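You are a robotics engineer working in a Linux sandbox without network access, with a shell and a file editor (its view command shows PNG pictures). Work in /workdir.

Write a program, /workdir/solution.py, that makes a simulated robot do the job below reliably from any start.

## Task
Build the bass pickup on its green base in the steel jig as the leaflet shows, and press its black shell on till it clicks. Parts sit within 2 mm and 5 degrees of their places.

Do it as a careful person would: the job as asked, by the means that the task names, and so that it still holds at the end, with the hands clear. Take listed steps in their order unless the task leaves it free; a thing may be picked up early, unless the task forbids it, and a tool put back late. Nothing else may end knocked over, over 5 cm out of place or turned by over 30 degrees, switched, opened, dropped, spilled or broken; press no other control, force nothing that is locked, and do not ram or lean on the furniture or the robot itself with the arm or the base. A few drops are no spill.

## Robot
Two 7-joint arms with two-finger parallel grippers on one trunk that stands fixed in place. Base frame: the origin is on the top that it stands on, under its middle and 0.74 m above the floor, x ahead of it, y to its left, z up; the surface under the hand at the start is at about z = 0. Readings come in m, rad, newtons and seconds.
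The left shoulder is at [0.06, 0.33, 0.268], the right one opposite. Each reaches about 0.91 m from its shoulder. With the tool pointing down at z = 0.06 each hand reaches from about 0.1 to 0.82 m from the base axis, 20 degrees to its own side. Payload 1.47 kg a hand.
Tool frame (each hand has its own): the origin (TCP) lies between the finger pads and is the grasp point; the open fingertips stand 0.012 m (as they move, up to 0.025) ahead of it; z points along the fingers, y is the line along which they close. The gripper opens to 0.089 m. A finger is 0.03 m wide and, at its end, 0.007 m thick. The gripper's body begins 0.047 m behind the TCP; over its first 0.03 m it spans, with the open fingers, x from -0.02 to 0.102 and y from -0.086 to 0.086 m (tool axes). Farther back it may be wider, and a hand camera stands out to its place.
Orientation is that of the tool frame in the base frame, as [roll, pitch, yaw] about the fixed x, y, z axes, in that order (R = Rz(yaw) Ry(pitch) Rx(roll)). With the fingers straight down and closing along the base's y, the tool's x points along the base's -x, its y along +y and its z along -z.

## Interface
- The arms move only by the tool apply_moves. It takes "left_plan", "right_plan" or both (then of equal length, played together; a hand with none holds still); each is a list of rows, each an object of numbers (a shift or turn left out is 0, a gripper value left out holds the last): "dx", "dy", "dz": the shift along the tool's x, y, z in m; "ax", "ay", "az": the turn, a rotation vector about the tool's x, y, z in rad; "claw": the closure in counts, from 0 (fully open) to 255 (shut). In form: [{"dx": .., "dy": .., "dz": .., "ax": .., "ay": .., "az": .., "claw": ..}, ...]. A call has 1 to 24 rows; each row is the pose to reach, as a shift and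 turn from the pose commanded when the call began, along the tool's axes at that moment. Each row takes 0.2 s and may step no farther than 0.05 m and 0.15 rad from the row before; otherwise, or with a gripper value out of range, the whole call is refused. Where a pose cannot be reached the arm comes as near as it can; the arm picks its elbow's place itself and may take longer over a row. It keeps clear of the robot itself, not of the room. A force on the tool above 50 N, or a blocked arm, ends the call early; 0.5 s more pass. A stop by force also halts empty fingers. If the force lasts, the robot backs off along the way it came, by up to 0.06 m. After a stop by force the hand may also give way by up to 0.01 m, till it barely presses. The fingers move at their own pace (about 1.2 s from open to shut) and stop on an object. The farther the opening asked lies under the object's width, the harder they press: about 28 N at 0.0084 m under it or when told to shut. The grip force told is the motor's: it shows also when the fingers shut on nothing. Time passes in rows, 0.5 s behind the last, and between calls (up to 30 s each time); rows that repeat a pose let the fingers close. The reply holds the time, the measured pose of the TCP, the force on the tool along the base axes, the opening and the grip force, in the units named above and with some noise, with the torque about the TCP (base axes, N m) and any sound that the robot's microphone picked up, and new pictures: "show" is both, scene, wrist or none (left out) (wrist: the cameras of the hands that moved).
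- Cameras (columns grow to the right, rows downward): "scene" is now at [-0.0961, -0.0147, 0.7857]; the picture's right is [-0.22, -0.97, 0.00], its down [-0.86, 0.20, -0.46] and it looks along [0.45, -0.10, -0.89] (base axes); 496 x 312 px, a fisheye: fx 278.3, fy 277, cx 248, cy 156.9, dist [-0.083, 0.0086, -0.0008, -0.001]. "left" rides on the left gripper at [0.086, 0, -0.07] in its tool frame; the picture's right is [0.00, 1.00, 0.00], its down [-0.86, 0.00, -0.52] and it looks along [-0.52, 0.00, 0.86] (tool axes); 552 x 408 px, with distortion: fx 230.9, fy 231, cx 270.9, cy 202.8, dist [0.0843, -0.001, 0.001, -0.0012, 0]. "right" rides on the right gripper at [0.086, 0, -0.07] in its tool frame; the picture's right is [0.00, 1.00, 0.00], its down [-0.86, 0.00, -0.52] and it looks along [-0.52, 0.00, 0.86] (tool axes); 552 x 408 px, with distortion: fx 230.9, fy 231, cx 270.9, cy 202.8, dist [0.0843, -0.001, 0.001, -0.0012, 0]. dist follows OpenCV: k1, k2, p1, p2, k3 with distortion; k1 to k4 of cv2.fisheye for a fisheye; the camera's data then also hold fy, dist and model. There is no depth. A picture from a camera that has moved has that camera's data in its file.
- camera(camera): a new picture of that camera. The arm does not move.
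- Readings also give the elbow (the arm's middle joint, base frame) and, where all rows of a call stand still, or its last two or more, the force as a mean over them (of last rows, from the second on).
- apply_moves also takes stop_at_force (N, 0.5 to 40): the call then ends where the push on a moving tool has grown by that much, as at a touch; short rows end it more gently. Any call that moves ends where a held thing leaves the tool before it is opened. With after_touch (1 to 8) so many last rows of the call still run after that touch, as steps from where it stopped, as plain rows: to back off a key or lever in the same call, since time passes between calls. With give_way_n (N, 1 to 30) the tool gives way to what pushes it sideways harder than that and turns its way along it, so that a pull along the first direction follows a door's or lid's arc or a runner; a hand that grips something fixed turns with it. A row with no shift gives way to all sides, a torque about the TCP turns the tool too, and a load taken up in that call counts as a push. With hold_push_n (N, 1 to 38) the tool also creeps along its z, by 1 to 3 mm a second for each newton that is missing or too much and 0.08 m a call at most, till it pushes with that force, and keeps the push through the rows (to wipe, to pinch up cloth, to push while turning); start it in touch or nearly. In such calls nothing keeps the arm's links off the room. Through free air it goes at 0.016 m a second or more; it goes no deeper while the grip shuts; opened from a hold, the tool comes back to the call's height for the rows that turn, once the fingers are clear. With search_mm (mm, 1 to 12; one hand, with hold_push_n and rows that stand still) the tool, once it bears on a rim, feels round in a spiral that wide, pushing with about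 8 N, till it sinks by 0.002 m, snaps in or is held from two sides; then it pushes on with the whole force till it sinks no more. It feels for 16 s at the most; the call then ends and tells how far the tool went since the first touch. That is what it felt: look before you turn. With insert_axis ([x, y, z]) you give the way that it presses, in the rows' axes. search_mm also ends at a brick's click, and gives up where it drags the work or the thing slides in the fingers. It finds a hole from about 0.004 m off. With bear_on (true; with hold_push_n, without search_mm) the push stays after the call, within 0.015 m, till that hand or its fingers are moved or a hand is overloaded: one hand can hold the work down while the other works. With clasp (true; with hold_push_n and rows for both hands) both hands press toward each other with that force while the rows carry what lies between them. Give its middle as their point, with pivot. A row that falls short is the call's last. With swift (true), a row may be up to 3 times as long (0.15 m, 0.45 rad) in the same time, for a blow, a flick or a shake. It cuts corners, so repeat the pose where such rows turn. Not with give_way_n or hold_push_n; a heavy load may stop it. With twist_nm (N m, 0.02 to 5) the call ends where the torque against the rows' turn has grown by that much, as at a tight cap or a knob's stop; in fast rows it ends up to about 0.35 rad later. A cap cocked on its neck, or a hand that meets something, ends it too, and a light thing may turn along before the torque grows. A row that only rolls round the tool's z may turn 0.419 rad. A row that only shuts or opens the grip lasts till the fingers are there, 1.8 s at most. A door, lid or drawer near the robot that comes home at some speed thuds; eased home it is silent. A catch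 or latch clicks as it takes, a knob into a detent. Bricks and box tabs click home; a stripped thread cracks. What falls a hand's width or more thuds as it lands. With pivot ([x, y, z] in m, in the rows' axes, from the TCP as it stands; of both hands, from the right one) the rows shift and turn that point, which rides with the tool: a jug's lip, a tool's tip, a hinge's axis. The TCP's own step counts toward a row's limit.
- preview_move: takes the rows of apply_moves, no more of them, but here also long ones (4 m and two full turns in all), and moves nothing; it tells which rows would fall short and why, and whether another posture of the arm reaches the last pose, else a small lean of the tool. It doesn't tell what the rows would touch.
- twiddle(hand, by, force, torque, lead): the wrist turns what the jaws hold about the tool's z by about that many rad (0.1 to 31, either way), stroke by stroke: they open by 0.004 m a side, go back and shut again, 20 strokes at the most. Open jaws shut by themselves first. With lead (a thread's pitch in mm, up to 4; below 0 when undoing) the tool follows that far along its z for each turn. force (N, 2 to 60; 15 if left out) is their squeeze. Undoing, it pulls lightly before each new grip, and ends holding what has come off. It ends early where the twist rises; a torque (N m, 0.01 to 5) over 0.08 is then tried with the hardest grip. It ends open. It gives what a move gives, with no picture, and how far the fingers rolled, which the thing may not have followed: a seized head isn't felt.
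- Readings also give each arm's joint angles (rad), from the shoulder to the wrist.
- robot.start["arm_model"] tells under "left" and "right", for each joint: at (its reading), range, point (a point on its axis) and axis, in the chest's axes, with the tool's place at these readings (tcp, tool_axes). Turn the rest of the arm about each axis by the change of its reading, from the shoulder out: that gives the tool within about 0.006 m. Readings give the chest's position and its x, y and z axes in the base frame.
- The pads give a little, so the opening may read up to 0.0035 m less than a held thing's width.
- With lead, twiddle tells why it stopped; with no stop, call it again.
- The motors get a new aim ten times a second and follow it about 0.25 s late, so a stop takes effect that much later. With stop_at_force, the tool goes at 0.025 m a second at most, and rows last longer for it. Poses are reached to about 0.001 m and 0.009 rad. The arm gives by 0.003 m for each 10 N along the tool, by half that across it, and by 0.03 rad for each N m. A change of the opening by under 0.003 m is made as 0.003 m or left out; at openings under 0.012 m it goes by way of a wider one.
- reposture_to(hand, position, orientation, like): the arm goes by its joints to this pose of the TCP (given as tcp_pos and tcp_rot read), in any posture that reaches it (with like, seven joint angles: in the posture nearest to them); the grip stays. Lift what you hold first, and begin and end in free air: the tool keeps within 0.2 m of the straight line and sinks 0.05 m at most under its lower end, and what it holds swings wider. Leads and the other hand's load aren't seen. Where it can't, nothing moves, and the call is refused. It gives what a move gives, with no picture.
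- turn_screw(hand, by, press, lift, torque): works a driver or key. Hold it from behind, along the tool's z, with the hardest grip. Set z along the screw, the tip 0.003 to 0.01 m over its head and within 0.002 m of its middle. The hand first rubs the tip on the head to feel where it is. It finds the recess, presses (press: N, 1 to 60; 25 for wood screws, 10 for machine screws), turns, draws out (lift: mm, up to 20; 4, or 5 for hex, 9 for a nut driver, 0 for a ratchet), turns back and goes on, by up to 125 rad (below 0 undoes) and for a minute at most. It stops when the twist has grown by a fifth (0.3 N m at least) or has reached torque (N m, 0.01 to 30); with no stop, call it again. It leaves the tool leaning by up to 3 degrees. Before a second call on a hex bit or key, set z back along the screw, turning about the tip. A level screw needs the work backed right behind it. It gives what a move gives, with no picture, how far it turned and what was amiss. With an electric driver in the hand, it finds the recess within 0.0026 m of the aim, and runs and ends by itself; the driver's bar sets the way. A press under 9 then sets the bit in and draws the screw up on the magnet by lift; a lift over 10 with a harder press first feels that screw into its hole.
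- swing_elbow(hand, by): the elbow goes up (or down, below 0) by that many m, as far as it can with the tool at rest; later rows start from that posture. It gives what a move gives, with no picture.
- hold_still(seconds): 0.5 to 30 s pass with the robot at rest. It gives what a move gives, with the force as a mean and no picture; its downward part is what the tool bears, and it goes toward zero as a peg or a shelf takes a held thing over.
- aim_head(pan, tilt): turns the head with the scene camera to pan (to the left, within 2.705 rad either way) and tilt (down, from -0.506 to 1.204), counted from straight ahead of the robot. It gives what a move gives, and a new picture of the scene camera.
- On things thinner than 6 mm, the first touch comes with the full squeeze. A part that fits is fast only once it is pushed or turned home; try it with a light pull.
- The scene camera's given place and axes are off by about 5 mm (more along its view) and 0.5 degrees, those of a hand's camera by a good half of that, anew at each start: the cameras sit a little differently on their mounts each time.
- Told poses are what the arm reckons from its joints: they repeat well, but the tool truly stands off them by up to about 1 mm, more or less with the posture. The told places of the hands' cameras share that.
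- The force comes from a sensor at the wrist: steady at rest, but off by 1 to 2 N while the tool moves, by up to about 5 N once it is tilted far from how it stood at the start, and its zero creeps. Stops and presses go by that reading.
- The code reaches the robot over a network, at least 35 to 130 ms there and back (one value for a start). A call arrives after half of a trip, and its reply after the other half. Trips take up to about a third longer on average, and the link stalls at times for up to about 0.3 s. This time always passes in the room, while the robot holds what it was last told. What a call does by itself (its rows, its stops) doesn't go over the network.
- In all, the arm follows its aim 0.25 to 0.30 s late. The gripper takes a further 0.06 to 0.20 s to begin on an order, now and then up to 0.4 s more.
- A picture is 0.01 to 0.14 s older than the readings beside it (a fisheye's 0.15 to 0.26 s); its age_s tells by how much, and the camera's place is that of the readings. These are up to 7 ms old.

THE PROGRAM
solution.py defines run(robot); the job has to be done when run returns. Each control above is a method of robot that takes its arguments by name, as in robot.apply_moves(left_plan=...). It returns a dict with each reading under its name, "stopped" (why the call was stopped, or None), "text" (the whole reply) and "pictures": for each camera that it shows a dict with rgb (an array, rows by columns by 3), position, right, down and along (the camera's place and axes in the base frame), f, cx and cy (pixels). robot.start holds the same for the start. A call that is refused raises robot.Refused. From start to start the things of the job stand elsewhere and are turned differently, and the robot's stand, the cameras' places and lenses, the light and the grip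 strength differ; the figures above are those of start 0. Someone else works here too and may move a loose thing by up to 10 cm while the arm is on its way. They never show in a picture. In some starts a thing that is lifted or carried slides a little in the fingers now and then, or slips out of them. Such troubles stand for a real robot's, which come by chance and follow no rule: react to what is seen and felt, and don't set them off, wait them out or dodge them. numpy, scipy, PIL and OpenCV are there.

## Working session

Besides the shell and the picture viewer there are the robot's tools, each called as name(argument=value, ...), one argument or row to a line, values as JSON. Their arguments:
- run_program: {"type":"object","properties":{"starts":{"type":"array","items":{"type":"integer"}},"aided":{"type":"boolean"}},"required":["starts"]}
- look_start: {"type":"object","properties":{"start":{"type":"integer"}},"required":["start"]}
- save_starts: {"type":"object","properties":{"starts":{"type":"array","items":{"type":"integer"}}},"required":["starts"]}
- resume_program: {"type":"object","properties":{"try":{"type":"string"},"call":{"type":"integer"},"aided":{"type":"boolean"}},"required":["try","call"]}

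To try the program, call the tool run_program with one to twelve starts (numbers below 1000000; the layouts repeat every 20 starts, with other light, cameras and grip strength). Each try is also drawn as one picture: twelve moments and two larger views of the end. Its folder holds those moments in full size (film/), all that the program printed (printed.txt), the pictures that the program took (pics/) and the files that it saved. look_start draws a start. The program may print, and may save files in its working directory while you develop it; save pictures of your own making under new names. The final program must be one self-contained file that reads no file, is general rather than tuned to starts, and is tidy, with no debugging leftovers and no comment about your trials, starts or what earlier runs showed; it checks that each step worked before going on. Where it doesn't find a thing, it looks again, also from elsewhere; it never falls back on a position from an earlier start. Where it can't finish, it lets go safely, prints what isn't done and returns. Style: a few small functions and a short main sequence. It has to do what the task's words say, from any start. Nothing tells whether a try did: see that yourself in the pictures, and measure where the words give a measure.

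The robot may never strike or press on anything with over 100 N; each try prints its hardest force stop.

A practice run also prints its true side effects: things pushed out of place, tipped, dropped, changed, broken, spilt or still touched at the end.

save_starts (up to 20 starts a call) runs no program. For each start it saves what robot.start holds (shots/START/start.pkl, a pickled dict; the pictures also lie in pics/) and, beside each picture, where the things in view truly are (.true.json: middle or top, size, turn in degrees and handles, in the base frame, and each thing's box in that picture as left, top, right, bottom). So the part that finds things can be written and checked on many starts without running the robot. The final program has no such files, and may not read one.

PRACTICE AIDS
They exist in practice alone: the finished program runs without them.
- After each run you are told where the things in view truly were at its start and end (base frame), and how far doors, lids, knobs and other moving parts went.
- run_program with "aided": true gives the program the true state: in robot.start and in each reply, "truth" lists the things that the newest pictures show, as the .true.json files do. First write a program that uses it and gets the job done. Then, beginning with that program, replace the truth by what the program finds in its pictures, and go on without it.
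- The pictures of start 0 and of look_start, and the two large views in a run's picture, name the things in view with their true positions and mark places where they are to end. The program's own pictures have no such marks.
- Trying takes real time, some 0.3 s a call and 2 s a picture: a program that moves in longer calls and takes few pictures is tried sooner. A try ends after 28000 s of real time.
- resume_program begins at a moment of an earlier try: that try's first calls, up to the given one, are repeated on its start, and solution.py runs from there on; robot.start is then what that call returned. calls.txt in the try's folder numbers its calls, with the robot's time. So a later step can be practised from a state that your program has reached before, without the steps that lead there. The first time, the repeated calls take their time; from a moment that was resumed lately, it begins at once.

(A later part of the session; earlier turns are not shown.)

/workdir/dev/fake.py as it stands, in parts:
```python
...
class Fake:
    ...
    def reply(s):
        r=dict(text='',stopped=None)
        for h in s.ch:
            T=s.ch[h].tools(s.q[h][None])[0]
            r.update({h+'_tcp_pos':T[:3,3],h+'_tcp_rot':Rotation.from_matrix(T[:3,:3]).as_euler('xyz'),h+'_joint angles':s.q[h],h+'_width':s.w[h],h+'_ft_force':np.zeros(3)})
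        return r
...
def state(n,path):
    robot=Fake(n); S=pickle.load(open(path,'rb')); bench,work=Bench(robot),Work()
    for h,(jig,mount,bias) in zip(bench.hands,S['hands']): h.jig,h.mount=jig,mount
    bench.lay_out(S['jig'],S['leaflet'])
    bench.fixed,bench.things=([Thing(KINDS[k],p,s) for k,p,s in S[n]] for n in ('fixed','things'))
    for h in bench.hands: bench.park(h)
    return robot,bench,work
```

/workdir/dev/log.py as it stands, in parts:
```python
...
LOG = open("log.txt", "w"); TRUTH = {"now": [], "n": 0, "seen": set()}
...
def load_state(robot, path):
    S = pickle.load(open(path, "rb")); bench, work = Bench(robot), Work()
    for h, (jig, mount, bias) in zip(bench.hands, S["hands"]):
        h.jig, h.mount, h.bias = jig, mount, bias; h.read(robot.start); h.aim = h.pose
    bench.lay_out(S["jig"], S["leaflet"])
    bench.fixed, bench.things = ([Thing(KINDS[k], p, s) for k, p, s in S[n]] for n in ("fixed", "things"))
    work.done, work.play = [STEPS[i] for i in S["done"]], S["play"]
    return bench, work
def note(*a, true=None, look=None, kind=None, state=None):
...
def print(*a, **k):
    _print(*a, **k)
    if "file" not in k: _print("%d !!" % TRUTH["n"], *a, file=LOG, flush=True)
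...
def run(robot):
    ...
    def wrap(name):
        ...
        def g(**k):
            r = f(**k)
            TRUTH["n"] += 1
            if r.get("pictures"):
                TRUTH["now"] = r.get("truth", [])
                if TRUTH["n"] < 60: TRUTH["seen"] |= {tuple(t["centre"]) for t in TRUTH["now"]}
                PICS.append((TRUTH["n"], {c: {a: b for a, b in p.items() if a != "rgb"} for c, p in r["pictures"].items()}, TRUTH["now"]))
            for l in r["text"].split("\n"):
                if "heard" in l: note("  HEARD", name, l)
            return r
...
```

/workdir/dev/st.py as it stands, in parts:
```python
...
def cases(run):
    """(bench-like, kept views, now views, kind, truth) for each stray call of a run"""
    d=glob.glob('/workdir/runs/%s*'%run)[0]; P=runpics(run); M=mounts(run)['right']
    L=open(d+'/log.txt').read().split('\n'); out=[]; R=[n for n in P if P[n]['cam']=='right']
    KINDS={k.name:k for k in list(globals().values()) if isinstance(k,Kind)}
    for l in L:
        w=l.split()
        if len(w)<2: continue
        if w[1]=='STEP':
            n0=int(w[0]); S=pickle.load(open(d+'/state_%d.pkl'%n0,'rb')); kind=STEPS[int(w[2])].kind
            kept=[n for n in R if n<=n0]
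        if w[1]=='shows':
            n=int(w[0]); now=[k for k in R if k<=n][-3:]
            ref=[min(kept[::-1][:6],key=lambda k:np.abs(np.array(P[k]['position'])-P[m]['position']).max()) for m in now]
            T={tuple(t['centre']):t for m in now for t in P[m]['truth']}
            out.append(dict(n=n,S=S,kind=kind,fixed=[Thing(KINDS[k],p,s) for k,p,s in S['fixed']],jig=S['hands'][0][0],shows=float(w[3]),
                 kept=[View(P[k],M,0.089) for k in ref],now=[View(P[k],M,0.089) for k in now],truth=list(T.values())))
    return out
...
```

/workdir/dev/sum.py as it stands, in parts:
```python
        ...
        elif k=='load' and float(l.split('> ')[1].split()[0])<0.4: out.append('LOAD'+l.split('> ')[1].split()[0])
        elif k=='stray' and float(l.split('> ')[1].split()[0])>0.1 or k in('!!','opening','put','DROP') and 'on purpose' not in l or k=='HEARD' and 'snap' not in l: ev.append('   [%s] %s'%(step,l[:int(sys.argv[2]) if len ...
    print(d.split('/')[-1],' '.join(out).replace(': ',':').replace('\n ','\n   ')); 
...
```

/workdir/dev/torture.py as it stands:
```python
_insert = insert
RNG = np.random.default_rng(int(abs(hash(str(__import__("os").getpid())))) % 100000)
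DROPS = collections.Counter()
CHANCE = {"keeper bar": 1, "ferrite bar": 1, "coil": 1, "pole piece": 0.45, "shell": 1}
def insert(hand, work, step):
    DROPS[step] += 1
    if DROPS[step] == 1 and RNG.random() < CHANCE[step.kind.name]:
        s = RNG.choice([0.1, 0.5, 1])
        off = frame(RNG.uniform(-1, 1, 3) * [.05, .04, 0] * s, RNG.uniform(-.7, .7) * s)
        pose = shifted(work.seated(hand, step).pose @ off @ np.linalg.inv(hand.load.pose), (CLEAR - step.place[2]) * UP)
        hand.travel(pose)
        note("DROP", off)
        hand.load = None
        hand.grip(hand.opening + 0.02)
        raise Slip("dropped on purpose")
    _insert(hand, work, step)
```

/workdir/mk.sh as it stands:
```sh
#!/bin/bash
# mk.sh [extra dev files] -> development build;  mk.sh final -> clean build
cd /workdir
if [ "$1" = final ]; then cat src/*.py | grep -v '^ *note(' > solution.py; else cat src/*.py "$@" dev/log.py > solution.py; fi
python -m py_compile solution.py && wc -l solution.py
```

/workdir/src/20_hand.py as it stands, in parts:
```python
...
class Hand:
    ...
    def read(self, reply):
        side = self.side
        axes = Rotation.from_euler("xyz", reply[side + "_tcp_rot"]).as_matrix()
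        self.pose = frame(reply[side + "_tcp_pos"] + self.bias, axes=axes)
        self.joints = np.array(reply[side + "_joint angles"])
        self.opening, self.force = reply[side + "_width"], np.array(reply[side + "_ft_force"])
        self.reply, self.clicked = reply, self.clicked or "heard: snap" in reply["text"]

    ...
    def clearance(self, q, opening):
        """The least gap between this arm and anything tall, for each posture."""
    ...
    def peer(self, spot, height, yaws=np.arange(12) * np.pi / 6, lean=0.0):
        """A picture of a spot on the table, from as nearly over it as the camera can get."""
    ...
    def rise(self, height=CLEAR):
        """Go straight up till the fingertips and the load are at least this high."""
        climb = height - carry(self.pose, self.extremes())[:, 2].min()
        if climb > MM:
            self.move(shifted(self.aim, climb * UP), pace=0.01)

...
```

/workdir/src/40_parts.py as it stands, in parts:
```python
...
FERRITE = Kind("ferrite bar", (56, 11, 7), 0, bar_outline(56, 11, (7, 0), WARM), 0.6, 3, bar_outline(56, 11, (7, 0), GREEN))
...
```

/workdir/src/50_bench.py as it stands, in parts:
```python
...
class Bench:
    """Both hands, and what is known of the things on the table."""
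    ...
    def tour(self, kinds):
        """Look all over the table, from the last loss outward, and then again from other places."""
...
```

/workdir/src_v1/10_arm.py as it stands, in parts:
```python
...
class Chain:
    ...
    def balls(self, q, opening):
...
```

```bash
cd /workdir; python - <<'EOF'
s=open('dev/st.py').read()
s=s.replace("key=lambda k:np.abs(np.array(P[k]['position'])-P[m]['position']).max())","key=lambda k:np.abs(np.array(P[k]['position'])-P[m]['position']).max()>0.004)")
open('dev/st.py','w').write(s)
EOF
cd dev; python st2.py 024_start4 | sed -n 3p; cd ..; sed -i 's/^CHANCE = .*/CHANCE = {"keeper bar": .8, "ferrite bar": 1, "coil": .8, "pole piece": 0.4, "shell": 1}/' dev/torture.py; ./mk.sh dev/torture.py
```

```text
024_start4 165 keeper bar [ 62.   5.   4.   0.  -2. -82.] score 0.58 no err [-0.9 -1.2  0.8] yaw -0 tilt 90 3.5s
1484 solution.py
```

run_program(
  starts=[4,5,6,8,9,12],
  aided=true,
)

```text
start 4: the program ran to its end; ended at 736 s after 379 calls; force stops 0; side effects: none; picture: runs/027_start4/film.png
truly, at the start (base frame, m): ferrite bar middle [0.274, 0.149, 0.018], turned -108.0 degrees; keeper bar middle [0.327, 0.132, 0.018], turned -108.0 degrees; keeper bar middle [0.379, 0.115, 0.018], turned -108.0 degrees; pickup coil middle [0.234, -0.168, 0.006], turned -4.0 degrees; pickup coil middle [0.132, 0.004, 0.006], turned -76.0 degrees; pole piece middle [0.466, -0.355, 0.008], turned 15.0 degrees; pole piece middle [0.459, -0.452, 0.008], turned -163.0 degrees; pole piece middle [0.336, -0.159, 0.008], turned 41.0 degrees; pole piece middle [0.419, 0.027, 0.008], turned 178.0 degrees; pole piece middle [0.317, -0.214, 0.008], turned -159.0 degrees; pickup shell middle [0.385, -0.061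, 0.011], turned -91.0 degrees; leaflet middle [0.623, -0.069, 0.133], turned -89.0 degrees; pole stand middle [0.416, -0.26, 0.006], turned -90.0 degrees; pickup base middle [0.291, -0.06, 0.023], turned -90.0 degrees; ribbed board middle [0.327, 0.132, 0.007], turned -108.0 degrees
truly, at the end (base frame, m): ferrite bar middle [0.384, -0.411, 0.004], turned -154.0 degrees; keeper bar middle [0.303, -0.059, 0.019], turned 91.0 degrees; keeper bar middle [0.279, -0.059, 0.019], turned -90.0 degrees; pickup coil middle [0.234, -0.168, 0.006], turned -4.0 degrees; pickup coil middle [0.132, 0.004, 0.006], turned -76.0 degrees; pole piece middle [0.466, -0.355, 0.008], turned 15.0 degrees; pole piece middle [0.459, -0.452, 0.008], turned -163.0 degrees; pole piece middle [0.336, -0.159, 0.008], turned 41.0 degrees; pole piece middle [0.239, -0.236, 0.008], turned -118.0 degrees; pole piece middle [0.317, -0.214, 0.008], turned -159.0 degrees; pole piece middle [0.155, -0.255, 0.008], turned -156.0 degrees; pickup shell middle [0.385, -0.061, 0.011], turned -91.0 degrees; chrome plate middle [0.366, 0.56, 0.035], turned -90.0 degrees; pole stand middle [0.416, -0.26, 0.006], turned -90.0 degrees; scrap tray middle [0.366, 0.36, 0.014], turned -90.0 degrees; leaflet middle [0.623, -0.069, 0.133], turned -89.0 degrees
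dropped on purpose
dropped on purpose
the ferrite bar is no longer at [ 0.385 -0.41   0.   ]
no ferrite bar was found within reach; not done: ferrite bar, coil, coil, pole piece, pole piece, pole piece, pole piece, pole piece, pole piece, pole piece, pole piece, shell, pressing the shell home
calls 379 pics 114 cpu 119

start 5: the program ran to its end; ended at 662 s after 375 calls; force stops 5, the hardest at 50 N; side effects: pressed on wally- with the arm or base; picture: runs/027_start5/film.png
truly, at the start (base frame, m): ferrite bar middle [0.176, 0.283, 0.018], turned -119.0 degrees; keeper bar middle [0.224, 0.256, 0.018], turned -119.0 degrees; keeper bar middle [0.272, 0.229, 0.018], turned -119.0 degrees; pickup coil middle [0.102, -0.046, 0.006], turned 59.0 degrees; pickup coil middle [0.249, -0.177, 0.006], turned 15.0 degrees; pole piece middle [0.253, -0.1, 0.008], turned -173.0 degrees; pole piece middle [0.338, -0.019, 0.008], turned -127.0 degrees; pole piece middle [0.346, -0.266, 0.008], turned 49.0 degrees; pole piece middle [0.244, -0.067, 0.008], turned 84.0 degrees; pickup shell middle [0.385, 0.076, 0.011], turned 136.0 degrees; leaflet middle [0.567, 0.012, 0.133], turned -89.0 degrees; scrap tray middle [0.316, 0.46, 0.014], turned -90.0 degrees; pole stand middle [0.366, -0.16, 0.006], turned -90.0 degrees; dome knob middle [0.316, 0.608, 0.053], turned -90.0 degrees; knurled nut middle [0.316, 0.608, 0.039], turned -90.0 degrees; pickup base middle [0.241, 0.04, 0.023], turned -90.0 degrees
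truly, at the end (base frame, m): ferrite bar middle [0.36, 0.315, 0.004], turned -119.0 degrees; keeper bar middle [0.253, 0.041, 0.019], turned -90.0 degrees; keeper bar middle [0.229, 0.04, 0.019], turned -90.0 degrees; pickup coil middle [0.102, -0.046, 0.006], turned 59.0 degrees; pickup coil middle [0.249, -0.177, 0.006], turned 15.0 degrees; pole piece middle [0.253, -0.1, 0.008], turned -173.0 degrees; pole piece middle [0.28, 0.14, 0.008], turned 21.0 degrees; pole piece middle [0.338, -0.019, 0.008], turned -127.0 degrees; pole piece middle [0.346, -0.266, 0.008], turned 49.0 degrees; pole piece middle [0.1, -0.193, 0.008], turned 99.0 degrees; pole piece middle [0.19, -0.068, 0.008], turned -130.0 degrees; pole piece middle [0.244, -0.067, 0.008], turned 84.0 degrees; pole piece middle [0.124, 0.07, 0.008], turned 29.0 degrees; pickup shell middle [0.385, 0.076, 0.011], turned 136.0 degrees; scrap tray middle [0.316, 0.46, 0.014], turned -90.0 degrees; pole stand middle [0.366, -0.16, 0.006], turned -90.0 degrees
dropped on purpose
dropped on purpose
the fingers met something beside the ferrite bar
the ferrite bar is no longer at [0.36  0.315 0.   ]
no ferrite bar was found within reach; not done: ferrite bar, coil, coil, pole piece, pole piece, pole piece, pole piece, pole piece, pole piece, pole piece, pole piece, shell, pressing the shell home
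calls 362 pics 100 cpu 131

start 6: the program ran to its end; ended at 3368 s after 2010 calls; force stops 0; side effects: none; picture: runs/027_start6/film.png
truly, at the start (base frame, m): ferrite bar middle [0.309, 0.161, 0.018], turned -78.0 degrees; keeper bar middle [0.363, 0.173, 0.018], turned -78.0 degrees; keeper bar middle [0.417, 0.184, 0.018], turned -78.0 degrees; pickup coil middle [0.279, -0.215, 0.006], turned 77.0 degrees; pickup coil middle [0.189, -0.084, 0.006], turned -122.0 degrees; pole piece middle [0.357, -0.117, 0.008], turned -50.0 degrees; pole piece middle [0.364, -0.027, 0.008], turned 24.0 degrees; pole piece middle [0.467, -0.33, 0.008], turned -110.0 degrees; pickup shell middle [0.421, -0.006, 0.011], turned 103.0 degrees; leaflet middle [0.599, -0.053, 0.133], turned -96.0 degrees; ribbed board middle [0.363, 0.173, 0.007], turned -78.0 degrees; pickup base middle [0.291, -0.01, 0.023], turned -90.0 degrees; pole stand middle [0.416, -0.21, 0.006], turned -90.0 degrees; scrap tray middle [0.366, 0.41, 0.014], turned -90.0 degrees
truly, at the end (base frame, m): pickup coil middle [0.304, -0.01, 0.028], turned 90.0 degrees; pickup coil middle [0.28, -0.011, 0.028], turned -90.0 degrees; pole piece middle [0.286, -0.184, 0.005], turned 155.0 degrees; pickup shell middle [0.421, -0.006, 0.011], turned 103.0 degrees; chrome plate middle [0.366, 0.61, 0.035], turned -90.0 degrees; scrap tray middle [0.362, 0.413, 0.014], turned -90.0 degrees; rusty plate middle [0.366, 0.8, 0.019], turned 0.0 degrees; pole stand middle [0.415, -0.209, 0.006], turned -90.0 degrees; plate rest middle [0.366, 0.8, 0.009], turned -90.0 degrees; leaflet middle [0.599, -0.053, 0.133], turned -96.0 degrees
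 [ 0.438 -0.191  0.011]
the pole piece is no longer at [ 0.438 -0.157  0.011]
the pole piece is no longer at [ 0.439 -0.155  0.011]
the pole piece is not in the fingers
the fingers met something beside the pole piece
the pole piece is no longer under the hand
the pole piece is no longer at [ 0.439 -0.262  0.011]
the pole piece is not in the fingers
the pole piece is not in the fingers
the pole piece is not in the fingers
the pole piece is not in the fingers
the pole piece is no longer at [ 0.439 -0.16   0.011]
the pole piece is no longer at [ 0.438 -0.155  0.011]
the pole piece is no longer at [ 0.439 -0.154  0.011]
the pole piece is no longer at [ 0.439 -0.155  0.011]
the fingers met something beside the pole piece
the pole piece is not in the fingers
the pole piece is no longer at [ 0.438 -0.254  0.011]
the pole piece is not in the fingers
the pole piece is no longer at [ 0.432 -0.231  0.011]
the pole piece is no longer at [ 0.437 -0.227  0.011]
the pole piece is no longer at [ 0.264 -0.304  0.   ]
the pole piece is no longer at [ 0.152 -0.079  0.   ]
dropped on purpose
the pole piece is not in the fingers
the pole piece is no longer at [ 0.438 -0.227  0.011]
the pole piece is no longer at [ 0.438 -0.226  0.011]
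the pole piece is no longer at [ 0.439 -0.227  0.011]
the pole piece is no longer at [ 0.438 -0.227  0.011]
the pole piece is not in the fingers
the pole piece is no longer at [ 0.439 -0.225  0.011]
the pole piece is no longer at [ 0.438 -0.226  0.011]
the pole piece is not in the fingers
the pole piece is no longer at [ 0.432 -0.255  0.011]
the pole piece is no longer at [ 0.437 -0.229  0.011]
the pole piece is no longer at [ 0.438 -0.227  0.011]
the pole piece is no longer at [ 0.424 -0.198  0.011]
the pole piece is not in the fingers
the pole piece is not in the fingers
the pole piece is no longer at [ 0.394 -0.245  0.011]
the fingers met something beside the lying pole piece
the pole piece is not in the fingers
the fingers met something beside the lying pole piece
the pole piece is no longer under the hand
the pole piece is not in the fingers
the pole piece is no longer at [ 0.397 -0.261  0.011]
the pole piece is no longer at [ 0.434 -0.229  0.011]
the fingers met something beside the lying pole piece
the pole piece is not in the fingers
the pole piece is no longer at [ 0.431 -0.253  0.011]
the pole piece is not in the fingers
the pole piece could not be put in; not done: pole piece, shell, pressing the shell home
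calls 1998 pics 606 cpu 493

start 8: the program ran to its end; ended at 636 s after 362 calls; force stops 0; side effects: none; picture: runs/027_start8/film.png
truly, at the start (base frame, m): ferrite bar middle [0.241, 0.278, 0.018], turned -117.0 degrees; keeper bar middle [0.29, 0.254, 0.018], turned -117.0 degrees; keeper bar middle [0.339, 0.229, 0.018], turned -117.0 degrees; pickup coil middle [0.136, -0.002, 0.006], turned -85.0 degrees; pickup coil middle [0.264, -0.21, 0.006], turned -165.0 degrees; pole piece middle [0.207, 0.133, 0.008], turned 121.0 degrees; pole piece middle [0.356, -0.092, 0.008], turned 33.0 degrees; pole piece middle [0.331, -0.126, 0.008], turned -52.0 degrees; pole piece middle [0.352, -0.243, 0.008], turned -10.0 degrees; pole piece middle [0.481, -0.172, 0.008], turned 105.0 degrees; pole piece middle [0.486, -0.247, 0.008], turned -94.0 degrees; pickup shell middle [0.439, -0.006, 0.011], turned -30.0 degrees; pole stand middle [0.416, -0.16, 0.006], turned -90.0 degrees; pickup base middle [0.291, 0.04, 0.023], turned -90.0 degrees; leaflet middle [0.62, 0.103, 0.133], turned -87.0 degrees; ribbed board middle [0.29, 0.254, 0.007], turned -117.0 degrees
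truly, at the end (base frame, m): ferrite bar middle [0.241, 0.279, 0.018], turned -117.0 degrees; keeper bar middle [0.28, 0.04, 0.019], turned -90.0 degrees; keeper bar middle [0.29, 0.046, 0.02], turned 89.0 degrees; pickup coil middle [0.136, -0.002, 0.006], turned -85.0 degrees; pickup coil middle [0.264, -0.21, 0.006], turned -165.0 degrees; pole piece middle [0.352, -0.243, 0.008], turned -10.0 degrees; pole piece middle [0.486, -0.247, 0.008], turned -94.0 degrees; pickup shell middle [0.439, -0.006, 0.011], turned -30.0 degrees; scrap tray middle [0.366, 0.46, 0.014], turned -90.0 degrees; pole stand middle [0.416, -0.16, 0.006], turned -90.0 degrees; rusty plate middle [0.366, 0.85, 0.019], turned 0.0 degrees; plate rest middle [0.366, 0.85, 0.009], turned -90.0 degrees
dropped on purpose
the keeper bar on its edge is not in the fingers
the keeper bar is not in the fingers
the keeper bar on its edge is not in the fingers
the keeper bar on its edge is not in the fingers
the keeper bar on its edge is not in the fingers
the keeper bar on its edge is not in the fingers
no keeper bar was found within reach; not done: keeper bar, ferrite bar, coil, coil, pole piece, pole piece, pole piece, pole piece, pole piece, pole piece, pole piece, pole piece, shell, pressing the shell home
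calls 362 pics 114 cpu 119

start 9: the program ran to its end; ended at 1848 s after 1161 calls; force stops 0; side effects: none; picture: runs/027_start9/film.png
truly, at the start (base frame, m): ferrite bar middle [0.219, 0.189, 0.018], turned -105.0 degrees; keeper bar middle [0.273, 0.175, 0.018], turned -105.0 degrees; keeper bar middle [0.326, 0.161, 0.018], turned -105.0 degrees; pickup coil middle [0.17, -0.053, 0.006], turned -24.0 degrees; pickup coil middle [0.418, -0.379, 0.006], turned -6.0 degrees; pole piece middle [0.403, 0.035, 0.008], turned -56.0 degrees; pole piece middle [0.297, -0.2, 0.008], turned -34.0 degrees; pole piece middle [0.427, -0.094, 0.008], turned 44.0 degrees; pole piece middle [0.415, -0.039, 0.008], turned -41.0 degrees; pole piece middle [0.537, -0.236, 0.008], turned 113.0 degrees; pole piece middle [0.337, -0.146, 0.008], turned 3.0 degrees; pole piece middle [0.385, -0.019, 0.008], turned -136.0 degrees; pole piece middle [0.366, 0.022, 0.008], turned 77.0 degrees; pickup shell middle [0.172, -0.235, 0.011], turned 34.0 degrees; pole stand middle [0.416, -0.26, 0.006], turned -90.0 degrees; leaflet middle [0.618, 0.014, 0.133], turned -92.0 degrees
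truly, at the end (base frame, m): pickup coil middle [0.278, -0.059, 0.028], turned -90.0 degrees; pickup coil middle [0.302, -0.059, 0.028], turned 90.0 degrees; pole piece middle [0.285, -0.309, 0.005], turned -151.0 degrees; pickup shell middle [0.172, -0.235, 0.011], turned 34.0 degrees; chrome plate middle [0.366, 0.56, 0.035], turned -90.0 degrees; rusty plate middle [0.366, 0.75, 0.019], turned 0.0 degrees; pole stand middle [0.416, -0.26, 0.006], turned -90.0 degrees; plate rest middle [0.366, 0.75, 0.009], turned -90.0 degrees; scrap tray middle [0.36, 0.36, 0.014], turned -91.0 degrees
dropped on purpose
dropped on purpose
dropped on purpose
dropped on purpose
dropped on purpose
the lying pole piece is no longer at [ 0.16  -0.086  0.   ]
the lying pole piece is no longer at [ 0.399 -0.019  0.   ]
the pole piece is no longer at [ 0.384 -0.02   0.   ]
the fingers met something beside the lying pole piece
the lying pole piece is no longer under the hand
dropped on purpose
the pole piece is not in the fingers
the lying pole piece is no longer at [ 0.285 -0.311  0.   ]
the pole piece is no longer at [ 0.383 -0.217  0.011]
the fingers met something beside the pole piece
the pole piece is not in the fingers
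the pole piece is not in the fingers
the pole piece is not in the fingers
the pole piece is not in the fingers
the pole piece is not in the fingers
the pole piece is not in the fingers
the pole piece is not in the fingers
the pole piece is not in the fingers
the pole piece could not be put in; not done: pole piece, pole piece, pole piece, shell, pressing the shell home
calls 1153 pics 330 cpu 155

start 12: the program ran to its end; ended at 900 s after 478 calls; force stops 0; side effects: none; picture: runs/027_start12/film.png
truly, at the start (base frame, m): ferrite bar middle [0.198, 0.291, 0.018], turned -111.0 degrees; keeper bar middle [0.25, 0.271, 0.018], turned -111.0 degrees; keeper bar middle [0.301, 0.252, 0.018], turned -111.0 degrees; pickup coil middle [0.206, -0.126, 0.006], turned -122.0 degrees; pickup coil middle [0.157, -0.276, 0.006], turned 8.0 degrees; pole piece middle [0.317, 0.155, 0.008], turned -2.0 degrees; pole piece middle [0.354, 0.019, 0.008], turned 168.0 degrees; pole piece middle [0.309, -0.294, 0.008], turned 124.0 degrees; pole piece middle [0.341, -0.234, 0.008], turned -155.0 degrees; pickup shell middle [0.45, 0.006, 0.011], turned 152.0 degrees; pole stand middle [0.416, -0.16, 0.006], turned -90.0 degrees; pickup base middle [0.291, 0.04, 0.023], turned -90.0 degrees; leaflet middle [0.628, -0.05, 0.133], turned -89.0 degrees; ribbed board middle [0.25, 0.271, 0.007], turned -111.0 degrees; scrap tray middle [0.366, 0.46, 0.014], turned -90.0 degrees
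truly, at the end (base frame, m): ferrite bar middle [0.16, 0.115, 0.004], turned -111.0 degrees; keeper bar middle [0.28, 0.041, 0.019], turned -90.0 degrees; keeper bar middle [0.303, 0.041, 0.019], turned 90.0 degrees; pickup coil middle [0.206, -0.126, 0.006], turned -122.0 degrees; pickup coil middle [0.157, -0.276, 0.006], turned 8.0 degrees; pole piece middle [0.309, -0.294, 0.008], turned 124.0 degrees; pole piece middle [0.245, -0.324, 0.008], turned 28.0 degrees; pole piece middle [0.341, -0.234, 0.008], turned -155.0 degrees; pickup shell middle [0.45, 0.006, 0.011], turned 152.0 degrees; chrome plate middle [0.366, 0.66, 0.035], turned -90.0 degrees; scrap tray middle [0.366, 0.46, 0.014], turned -90.0 degrees; pole stand middle [0.416, -0.16, 0.006], turned -90.0 degrees; rusty plate middle [0.366, 0.85, 0.019], turned 0.0 degrees; plate rest middle [0.366, 0.85, 0.009], turned -90.0 degrees; ribbed board middle [0.25, 0.271, 0.007], turned -111.0 degrees
dropped on purpose
dropped on purpose
the ferrite bar is no longer at [0.16  0.113 0.   ]
no ferrite bar was found within reach; not done: ferrite bar, coil, coil, pole piece, pole piece, pole piece, pole piece, pole piece, pole piece, pole piece, pole piece, shell, pressing the shell home
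calls 462 pics 120 cpu 130
```

```bash
cd /workdir; for s in 4 12; do echo == $s; awk '/STEP 2/{f=1} f' runs/027_start$s/log.txt | cut -c1-220 | head -24; done; echo == 5; grep -n "STEP 2" runs/027_start5/log.txt;  awk '/STEP 1/{f=1} f' runs/027_start5/log.txt | cut -c1-200 | head -48
```

```text
== 4
222 STEP 2 ferrite bar
225 pick ferrite bar right <273.5 147.7 14.0|0.0 0.0 72.0> 0.95 0.00 0 0.00 0
230   fit <273.6 147.8 14.0|0.0 0.0 72.3> 0.72 1 TRUE [1.2 -0.1 0.0] yaw -0 tilt 0
233   down [0.3 0.0 -0.2] [-0.1 0.2 0.1] False
236 DROP <-13.1 15.8 0.0|0.0 0.0 -4.4>
237 !! dropped on purpose
241   lost [([0.235, -0.069, 0.012], 0.0, -154.0, 18)]
248   shows 2 0.07 TRUE [-8.9 56.2 -15.0] yaw -64 tilt 18
248   stray ferrite bar <235.7 -68.6 9.1|0.0 -18.7 25.4> 0.45 TRUE [-3.7 -0.1 -8.3] yaw 1 tilt 18
248 pick ferrite bar right <235.7 -68.6 9.1|0.0 -18.7 25.4> 0.45 0.00 0 -19.60 0
255   down [0.5 0.4 -2.1] [-0.1 0.2 -0.2] False
259   put <285.0 -385.3 0.0|0.0 0.0 25.3> [0.0 -0.3 11.4] [-0.7 0.0 -0.1] 10.90
262   put <385.0 -410.3 0.0|0.0 0.0 25.5> [0.1 -0.2 9.9] [-0.9 0.1 -0.2] 10.90
272   shows 2 0.05 TRUE [-351.0 -92.6 -15.0] yaw -64 tilt 0
272   stray ferrite bar <218.2 38.7 0.8|0.0 2.8 112.2> -0.03 TRUE [-478.4 16.5 -24.4] yaw -86 tilt 0
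274 round ((pole <459.0 -451.8 0.0|0.0 0.0 0.0> 0.74))
276 !! the ferrite bar is no longer at [ 0.385 -0.41   0.   ]
278 round ((pole <465.0 -355.8 0.0|0.0 0.0 0.0> 0.78) (pole <459.0 -451.8 0.0|0.0 0.0 0.0> 0.73))
280 round ((pole <466.5 -355.8 0.0|0.0 0.0 0.0> 0.81) (lyin <369.0 -418.8 0.0|0.0 0.0 21.0> 0.47) (pole <406.5 -397.8 0.0|0.0 0.0 0.0> 0.47))
282 round ((pole <459.0 -452.3 0.0|0.0 0.0 0.0> 0.83) (lyin <367.5 -419.3 0.0|0.0 0.0 27.0> 0.47))
285 round ((lyin <365.5 -418.8 0.0|0.0 0.0 21.0> 0.46))
287 round ((pole <356.5 -428.3 0.0|0.0 0.0 0.0> 0.46))
289 round ((pole <467.0 -355.8 0.0|0.0 0.0 0.0> 0.75))
292 round ((shel <385.5 -61.3 0.0|0.0 0.0 90.0> 0.61) (pole <336.0 -158.8 0.0|0.0 0.0 0.0> 0.80) (pole <318.0 -214.3 0.0|0.0 0.0 0.0> 0.77))
== 12
300 STEP 2 ferrite bar
303 pick ferrite bar right <199.5 289.4 14.0|0.0 0.0 69.0> 0.94 0.00 0 6.72 -0.25
307 pick ferrite bar right <199.5 289.4 14.0|0.0 0.0 69.0> 0.94 180.00 0 -6.72 0.25
308 pick ferrite bar right <199.5 289.4 14.0|0.0 0.0 69.0> 0.94 0.00 0 0.00 0.70
323   fit <198.7 289.7 14.0|-0.0 0.0 69.3> 0.58 1 TRUE [0.9 1.1 0.0] yaw -0 tilt 0
326   down [-0.4 0.1 -0.0] [0.3 -1.4 0.8] False
330   put <160.0 113.4 0.0|0.0 0.0 69.0> [0.4 0.5 0.3] [0.1 -1.7 1.0] 10.80
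346 !! the ferrite bar is no longer at [0.16  0.113 0.   ]
348 round ((pole <291.0 152.9 0.0|0.0 0.0 0.0> 0.71))
354 round ((pole <161.0 133.9 0.0|0.0 0.0 0.0> 0.46))
356 round ((pole <290.5 153.4 0.0|0.0 0.0 0.0> 0.84) (pole <316.0 154.9 0.0|0.0 0.0 0.0> 0.78) (pole <352.0 19.9 0.0|0.0 0.0 0.0> 0.68) (lyin <152.5 97.9 0.0|0.0 0.0 69.0> 0.49))
358 round ((pole <290.5 155.4 0.0|0.0 0.0 0.0> 0.84) (pole <316.0 156.9 0.0|0.0 0.0 0.0> 0.76))
361 round ((coil <206.0 -127.6 0.0|0.0 0.0 60.0> 0.74) (pole <189.5 -52.6 0.0|0.0 0.0 0.0> 0.72))
363 round ((coil <205.0 -127.6 0.0|0.0 0.0 57.0> 0.89) (pole <281.5 -123.1 0.0|0.0 0.0 0.0> 0.84) (pole <191.5 -52.6 0.0|0.0 0.0 0.0> 0.83))
367 round ((shel <450.0 6.4 0.0|0.0 0.0 153.0> 0.89) (pole <315.0 156.4 0.0|0.0 0.0 0.0> 0.87) (pole <352.5 18.4 0.0|0.0 0.0 0.0> 0.77))
369 round ()
369 round ()
372 round ()
375 round ((shel <450.0 4.4 0.0|0.0 0.0 153.0> 0.89) (pole <354.0 16.4 0.0|0.0 0.0 0.0> 0.75))
375 round ()
377 round ((coil <157.0 -278.1 0.0|0.0 0.0 9.0> 0.92) (coil <206.5 -128.1 0.0|0.0 0.0 57.0> 0.76) (pole <281.5 -125.1 0.0|0.0 0.0 0.0> 0.89) (pole <308.5 -296.1 0.0|0.0 0.0 0.0> 0.87) (pole <244.0 -326.1 0.0|0.0 0.0 0.0>
380 round ()
383 round ((pole <340.5 -236.1 0.0|0.0 0.0 0.0> 0.82) (pole <309.0 -294.6 0.0|0.0 0.0 0.0> 0.66))
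389 round ()
== 5
47:193 STEP 2 ferrite bar
139 STEP 1 keeper bar
142 pick keeper bar right <158.5 -133.6 0.0|0.0 0.0 159.0> 0.81 0.00 0 0.00 0
147   fit <158.6 -134.3 -0.4|-0.0 0.0 157.9> 0.85 1 TRUE [0.6 -0.1 0.4] yaw 0 tilt 0
150   down [-0.5 0.2 -0.2] [-0.1 0.1 -0.1] False
153 DROP <0.3 0.1 0.0|0.0 0.0 2.9>
154 !! dropped on purpose
158   lost [([0.252, 0.041, 0.021], 0.018, -87.0, 0), ([0.228, 0.039, 0.019], 0.015, -90.0, 0)]
165   shows 1 1.00 TRUE [1.7 1.0 2.8] yaw 3 tilt 0
168   touch 2.42 4 False
177   shows 1 1.00 TRUE [2.7 0.0 2.8] yaw 2 tilt 0
180   touch 2.50 4 False
189   shows 1 1.00 TRUE [1.7 0.0 -0.2] yaw 0 tilt 0
192   touch -0.19 4 False
193   base <-0.3 -0.8 -0.0|-0.0 0.0 -0.1> 0.69 TRUE [0.2 -0.2 11.3] yaw 0 tilt 0
193 STEP 2 ferrite bar
197 pick ferrite bar left <176.0 283.9 14.0|0.0 0.0 60.0> 0.89 180.00 0 0.00 0.70
200 pick ferrite bar left <176.0 283.9 14.0|0.0 0.0 60.0> 0.89 180.00 0 6.72 0.70
202 pick ferrite bar left <176.0 283.9 14.0|0.0 0.0 60.0> 0.89 180.00 0 -6.72 0.70
206   fit <175.5 283.9 14.0|-0.0 0.0 60.4> 0.70 1 TRUE [-0.6 -0.9 -0.0] yaw 1 tilt 0
209   down [0.0 -0.2 7.6] [-1.5 0.7 -1.6] False
209 !! the fingers met something beside the ferrite bar
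214   lost [([0.176, 0.283, 0.018], 0.014, -119.0, 0)]
223   shows 2 0.05 TRUE [242.3 67.2 -1.5] yaw -29 tilt 0
223   stray ferrite bar <169.5 140.8 0.8|0.0 -2.1 -81.2> -0.02 TRUE [-139.0 28.1 18.2] yaw -38 tilt 0
228 round ((ferr <175.3 283.8 14.0|0.0 0.0 60.0> 0.90))
230 pick ferrite bar left <174.8 283.3 14.0|0.0 0.0 60.0> 0.90 90.00 0 5.00 0.60
235   fit <175.3 283.0 14.0|0.0 -0.0 60.3> 0.58 1 TRUE [0.3 -0.6 0.0] yaw 1 tilt 0
238   down [0.1 -0.1 0.2] [-1.3 0.1 0.0] False
242   put <360.0 314.9 0.0|0.0 0.0 -119.6> [-0.1 -0.1 -0.0] [-1.6 -0.4 0.3] 56.00
247 !! the ferrite bar is no longer at [0.36  0.315 0.   ]
249 round ()
251 round ((lyin <351.0 300.9 0.0|0.0 0.0 63.0> 0.48) (lyin <367.5 330.9 0.0|0.0 0.0 60.0> 0.45))
253 round ((pole <277.0 140.4 0.0|0.0 0.0 0.0> 0.74) (lyin <349.0 297.9 0.0|0.0 0.0 63.0> 0.50))
255 round ((pole <362.5 341.9 0.0|0.0 0.0 0.0> 0.51))
259 round ((shel <384.0 76.9 0.0|0.0 0.0 135.0> 0.89))
259 round ()
262 round ((coil <380.5 66.4 0.0|0.0 0.0 135.0> 0.65) (pole <278.5 139.9 0.0|0.0 0.0 0.0> 0.88) (pole <124.0 69.4 0.0|0.0 0.0 0.0> 0.76) (pole <335.5 -17.6 0.0|0.0 0.0 0.0> 0.68))
265 round ()
267 round ((coil <101.0 -46.1 0.0|0.0 0.0 60.0> 0.91) (pole <122.0 69.4 0.0|0.0 0.0 0.0> 0.73))
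271 round ()
273 round ((coil <250.0 -177.1 0.0|0.0 0.0 15.0> 0.89) (pole <254.5 -99.1 0.0|0.0 0.0 0.0> 0.87) (pole <245.5 -67.6 0.0|0.0 0.0 0.0> 0.87) (pole <340.0 -19.6 0.0|0.0 0.0 0.0> 0.79) (pole <191.5 -67.6 
275 round ((coil <102.5 -46.6 0.0|0.0 0.0 57.0> 0.90) (pole <99.5 -193.6 0.0|0.0 0.0 0.0> 0.75) (pole <189.5 -69.1 0.0|0.0 0.0 0.0> 0.74))
278 round ((pole <346.5 -266.1 0.0|0.0 0.0 0.0> 0.83))
291 round ((coil <250.0 -177.6 0.0|0.0 0.0 15.0> 0.92) (pole <346.0 -266.1 0.0|0.0 0.0 0.0> 0.74))
299 round ()
299 round ()
302 round ()
315 round ()
```

```bash
cd /workdir; awk '/STEP 1/{f=1} f' runs/027_start8/log.txt | cut -c1-200 | head -40; sed -n '276,330p' runs/027_start5/calls.txt | awk '{printf "%s:%s:%s ", $1,$2,substr($4,1,3)}'
```

```text
86 STEP 1 keeper bar
91 pick keeper bar left <338.0 228.2 14.0|0.0 0.0 63.0> 0.92 0.00 0 0.00 0
96   fit <338.1 228.7 13.5|-0.0 0.0 63.0> 0.62 1 TRUE [0.7 -0.6 0.5] yaw 0 tilt 0
99   down [0.5 -0.0 -0.3] [-0.3 0.1 0.0] False
102 DROP <-22.2 -7.9 -0.0|0.0 0.0 -5.4>
103 !! dropped on purpose
107   lost [([0.279, 0.041, 0.019], 0.015, -90.0, 0), ([0.295, 0.063, 0.021], 0.018, 85.0, 0)]
116   shows 1 0.42 TRUE [23.0 8.8 3.3] yaw -5 tilt 0
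116   stray keeper bar <294.0 59.0 18.1|0.0 1.0 84.1> 0.65 TRUE [4.1 -0.5 0.0] yaw 1 tilt 0
116 pick keeper bar right <294.0 59.0 18.1|0.0 1.0 84.1> 0.65 180.00 0.30 23.10 0
123   down [0.3 0.8 -0.8] [-0.3 -1.1 3.8] False
125   opening 0.00 <291.3 36.4 64.6|-180.0 0.1 -96.1> stopped in row 3 (right hand): the held 
125 !! the keeper bar on its edge is not in the fingers
130   lost [([0.279, 0.041, 0.019], 0.015, -89.0, 0), ([0.292, 0.063, 0.021], 0.015, 90.0, 4)]
137   shows 1 0.19 TRUE [0.9 24.8 0.3] yaw 1 tilt 0
137   stray keeper bar <292.2 59.1 16.9|0.0 0.1 87.1> 0.64 TRUE [3.9 0.4 -1.9] yaw 3 tilt 4
137 pick keeper bar right <292.2 59.1 16.9|0.0 0.1 87.1> 0.64 -90.00 0 0 0
144   down [0.3 0.2 -1.8] [-0.1 0.7 2.5] False
146   opening 4.40 <294.4 71.6 68.2|-177.6 -1.0 -1.4> stopped in row 3 (right hand): the held 
146 !! the keeper bar is not in the fingers
151   lost [([0.279, 0.039, 0.019], 0.015, -90.0, 0), ([0.291, 0.045, 0.02], 0.015, 89.0, 3)]
158   shows 1 0.22 TRUE [4.9 12.8 0.3] yaw -1 tilt 3
158   stray keeper bar <290.9 44.9 18.3|0.0 -2.6 88.0> 0.74 TRUE [-0.0 -0.1 -3.3] yaw 1 tilt 3
158 pick keeper bar right <290.9 44.9 18.3|0.0 -2.6 88.0> 0.74 0.00 0.30 7.92 0
165   down [-0.1 0.1 -0.7] [0.2 0.2 1.0] True
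167   opening 0.00 <290.9 52.1 68.8|-180.0 -0.1 87.9> stopped in row 3 (right hand): the held 
167 !! the keeper bar on its edge is not in the fingers
172   lost [([0.279, 0.039, 0.019], 0.015, -90.0, 0), ([0.291, 0.045, 0.02], 0.015, 89.0, 3)]
179   shows 1 0.27 TRUE [4.9 12.8 0.3] yaw -1 tilt 3
179   stray keeper bar <291.2 45.2 18.3|0.0 2.6 -92.6> 0.75 TRUE [0.4 -0.2 -3.3] yaw 2 tilt 3
179 pick keeper bar right <291.2 45.2 18.3|0.0 2.6 -92.6> 0.75 180.00 0.30 7.92 0
186   down [-0.1 0.3 -0.8] [-0.3 -0.4 1.1] True
188   opening 0.00 <291.6 52.9 66.8|179.9 -0.2 87.2> stopped in row 3 (right hand): the held 
188 !! the keeper bar on its edge is not in the fingers
193   lost [([0.28, 0.039, 0.019], 0.015, -90.0, 0), ([0.291, 0.045, 0.02], 0.015, 91.0, 3)]
200   shows 1 0.24 TRUE [4.9 12.8 0.3] yaw 1 tilt 3
200   stray keeper bar <290.9 43.0 18.5|0.0 -2.7 88.8> 0.75 TRUE [1.8 -0.1 -3.6] yaw 2 tilt 3
200 pick keeper bar right <290.9 43.0 18.5|0.0 -2.7 88.8> 0.75 0.00 0 15.84 0
207   down [-0.3 0.3 -0.2] [-0.1 -0.4 1.2] True
209   opening 0.00 <291.4 59.3 82.7|180.0 -0.1 88.7> 
276:507.0:rep 277:510.5:rep 278:510.5:cam 279:513.5:rep 280:514.4:rep 281:515.2:rep 282:516.0:rep 283:516.9:rep 284:517.7:rep 285:518.7:rep 286:519.7:rep 287:520.5:rep 288:521.4:rep 289:522.3:rep 290:523.1:rep 291:523.2:cam 292:529.7:rep 293:533.0:rep 294:534.1:rep 295:535.2:rep 296:536.4:rep 297:537.5:rep 298:538.6:rep 299:538.7:cam 300:547.0:rep 301:550.5:rep 302:550.5:cam 303:554.0:rep 304:554.8:rep 305:555.7:rep 306:556.5:rep 307:557.4:rep 308:558.3:rep 309:559.3:rep 310:560.2:rep 311:561.0:rep 312:561.9:rep 313:562.8:rep 314:563.6:rep 315:563.7:cam 316:568.0:rep 317:569.8:rep 318:570.7:rep 319:571.6:rep 320:572.6:rep 321:573.5:rep 322:574.5:rep 323:575.4:rep 324:576.4:rep 325:578.2:rep 326:580.4:rep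 327:581.4:rep 328:582.3:rep 329:582.4:cam 330:590.8:rep 
```

View /workdir/runs/027_start5/film.png

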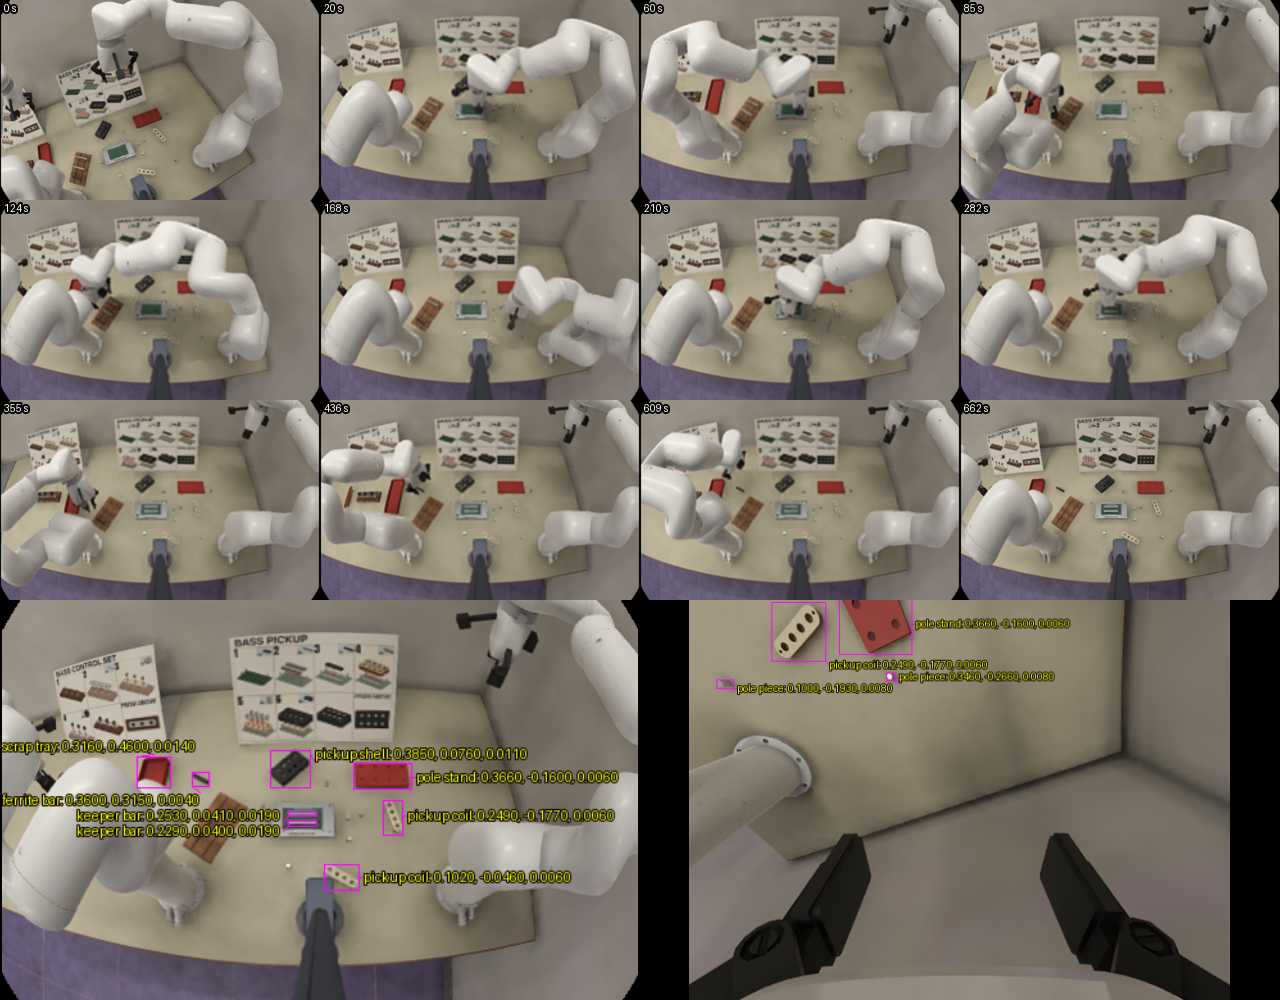

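```bash
cd /workdir/dev; cat > t2.py <<'EOF'
from fake import *
import lib
robot,bench,work=state(5,'/workdir/runs/027_start5/state_193.pkl')
print(bench.room.wall)
old=robot.reposture_to; LOG=[]
def rep(hand,**k):
    q0=robot.q[hand].copy(); r=old(hand,**k); q1=robot.q[hand]
    h=bench.hands[hand=='left']; q=q0+np.linspace(0,1,30)[:,None]*(q1-q0); c,rad=h.chain.balls(q,h.opening)
    g=c[...,1]-bench.room.wall-rad; LOG.append((g.min(),np.unravel_index(g.argmin(),g.shape)[1],h.clearance(q,h.opening).min(),q1)); return r
robot.reposture_to=rep
def lr(self,hand,spot,kinds):
    LOG.clear(); hand.rise(); v=hand.peer(spot,0.2,lean=0.35)
    if LOG:
        m=min(LOG,key=lambda l:l[0]); print(hand.side,spot[:2],len(v),len(LOG),'wall %.3f ball %d clear %.3f'%(m[0],m[1],min(l[2] for l in LOG)),LOG[-1][3].round(1))
Bench.look_round=lr
bench.last_loss=np.array([.36,.315,0])
for _ in bench.tour([FERRITE]): pass
EOF
python t2.py; cd ..; python - <<'EOF'
s=open('dev/log.py').read()
s=s.replace('''            for l in r["text"].split("\\n"):''','''            if name != "preview_move" and (r.get("stopped") and "stop_at_force" not in k and "search_mm" not in k and "left the tool" not in r["stopped"] or "out of reach" in r["text"]):
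                side = k.get("hand") or ("left" if "left_plan" in k else "right")
                note("  STOP", name, side, np.array(r[side + "_tcp_pos"]) * 1000, r[side + "_joint angles"], (r["stopped"] or "out of reach")[:110])
            for l in r["text"].split("\\n"):''')
s=s.replace('''            r = f(**k)
''','''            try: r = f(**k)
            except robot.Refused as e:
                note("  REFUSED", name, str(e)[:120]); raise
''')
open('dev/log.py','w').write(s)
EOF
sed -i "s/'put','DROP')/'put','DROP','STOP','REFUSED')/" dev/sum.py
```

```text
-0.5301124883281711
left [0.43 0.26] 1 2 wall 0.685 ball 9 clear 0.082 [-0.3 -0.4  0.7  2.8 -0.1  0.4  1. ]
left [0.26 0.26] 1 1 wall 0.628 ball 18 clear 0.082 [ 0.2 -0.5  0.5  2.9  0.   1.   2.2]
left [0.26 0.43] 1 1 wall 0.628 ball 18 clear 0.087 [-0.7 -0.4  0.6  2.8 -0.   1.   2.4]
left [0.43 0.09] 1 3 wall 0.534 ball 25 clear 0.087 [-0.4 -0.3  1.1  2.7 -0.   0.3  0.8]
left [0.26 0.09] 1 2 wall 0.515 ball 25 clear 0.095 [ 0.3 -0.5  0.9  2.8  0.   0.7  1.7]
left [0.09 0.43] 1 2 wall 0.516 ball 25 clear -0.004 [-1.6 -0.8 -0.1  3.1  0.1  1.3 -2.8]
left [0.09 0.09] 1 1 wall 0.534 ball 26 clear -0.004 [ 1.7 -0.5 -0.7  2.9 -0.   0.9 -2. ]
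right [ 0.43 -0.08] 1 1 wall 0.079 ball 10 clear 0.069 [ 0.5 -0.1  0.1  2.7 -0.1  0.2  0.2]
right [ 0.26 -0.08] 1 1 wall 0.103 ball 10 clear 0.093 [ 0.3 -0.4  0.9  2.7 -0.   0.7  1.7]
right [ 0.09 -0.08] 1 1 wall 0.040 ball 10 clear 0.040 [ 1.4 -0.4 -0.4  2.8  0.2  0.9 -2.2]
right [ 0.43 -0.25] 1 2 wall 0.025 ball 10 clear 0.025 [ 1.   0.3 -0.7  2.1  0.1  1.2  2.8]
right [ 0.26 -0.25] 1 2 wall 0.084 ball 10 clear 0.047 [ 0.1 -0.3  0.5  2.7 -0.   1.   2.7]
right [ 0.6  -0.25] 1 2 wall 0.085 ball 10 clear 0.010 [ 0.5  0.7 -0.7  1.6  0.7  1.3 -2.5]
right [ 0.43 -0.42] 1 2 wall 0.034 ball 23 clear 0.019 [ 0.8  0.3 -0.9  2.2  0.   1.1  2.5]
right [ 0.26 -0.42] 1 12 wall 0.053 ball 12 clear 0.053 [ 0.2 -0.4 -0.3  2.7 -0.4  1.1  2.7]
right [ 0.6  -0.42] 1 2 wall 0.048 ball 26 clear 0.048 [ 0.2  0.8 -0.4  1.3  0.1  1.4  2.5]
left [0.345 0.345] 1 2 wall 0.688 ball 9 clear 0.097 [-0.4 -0.4  0.7  2.8 -0.1  0.8  1.9]
left [0.345 0.175] 1 1 wall 0.560 ball 18 clear 0.097 [-0.2 -0.4  1.1  2.7  0.   0.8  1.8]
left [0.515 0.345] 1 2 wall 0.560 ball 18 clear 0.025 [-1.1 -0.2  1.2  2.7 -0.   0.3  0.7]
left [0.175 0.345] 1 4 wall 0.715 ball 13 clear 0.005 [ 0.  -0.7  0.2  3.  -0.   1.2  2.8]
left [0.175 0.175] 1 1 wall 0.619 ball 26 clear 0.005 [ 1.4 -0.6 -0.8  2.8 -0.2  1.1 -2.3]
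left [0.345 0.005] 1 1 wall 0.449 ball 26 clear 0.085 [ 0.2  0.4  0.5  2.   0.1  1.1 -2.5]
left [0.175 0.005] 1 1 wall 0.424 ball 26 clear 0.104 [ 0.   0.2  1.1  2.3  0.   1.1 -2.6]
right [ 0.345 -0.165] 1 1 wall 0.087 ball 16 clear 0.087 [ 0.2 -0.5  0.7  2.9 -0.1  0.6  1.4]
right [ 0.175 -0.165] 1 1 wall 0.064 ball 10 clear 0.064 [ 0.9 -0.5  0.5  2.9 -0.   1.   2.3]
right [ 0.345 -0.335] 1 1 wall 0.064 ball 10 clear 0.064 [-0.3 -0.4  0.7  2.8 -0.1  0.8  1.9]
right [ 0.515 -0.335] 1 1 wall 0.082 ball 10 clear 0.080 [-0.  -0.1 -0.   2.7  0.   0.2 -0. ]
right [ 0.175 -0.335] 1 1 wall 0.037 ball 16 clear 0.009 [-0.3 -0.9 -0.3  3.1 -0.   1.2 -2.6]
```

```bash
cd /workdir; cat > dev/exp.py <<'EOF'
def run(robot):
    print(robot.start["text"].split("\n")[-1])
    bench, work = load_state(robot, "/workdir/runs/027_start5/state_193.pkl")
    def lr(self, hand, spot, kinds):
        hand.rise(); v = hand.peer(spot, 0.2, lean=0.35); note("peer", hand.side, spot * 1000, len(v), hand.joints, hand.reply["text"].split("\n")[-1])
    Bench.look_round = lr
    bench.last_loss = np.array([.36, .315, 0])
    for _ in bench.tour([FERRITE]): pass
EOF
./mk.sh dev/exp.py
```

```text
1481 solution.py
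```

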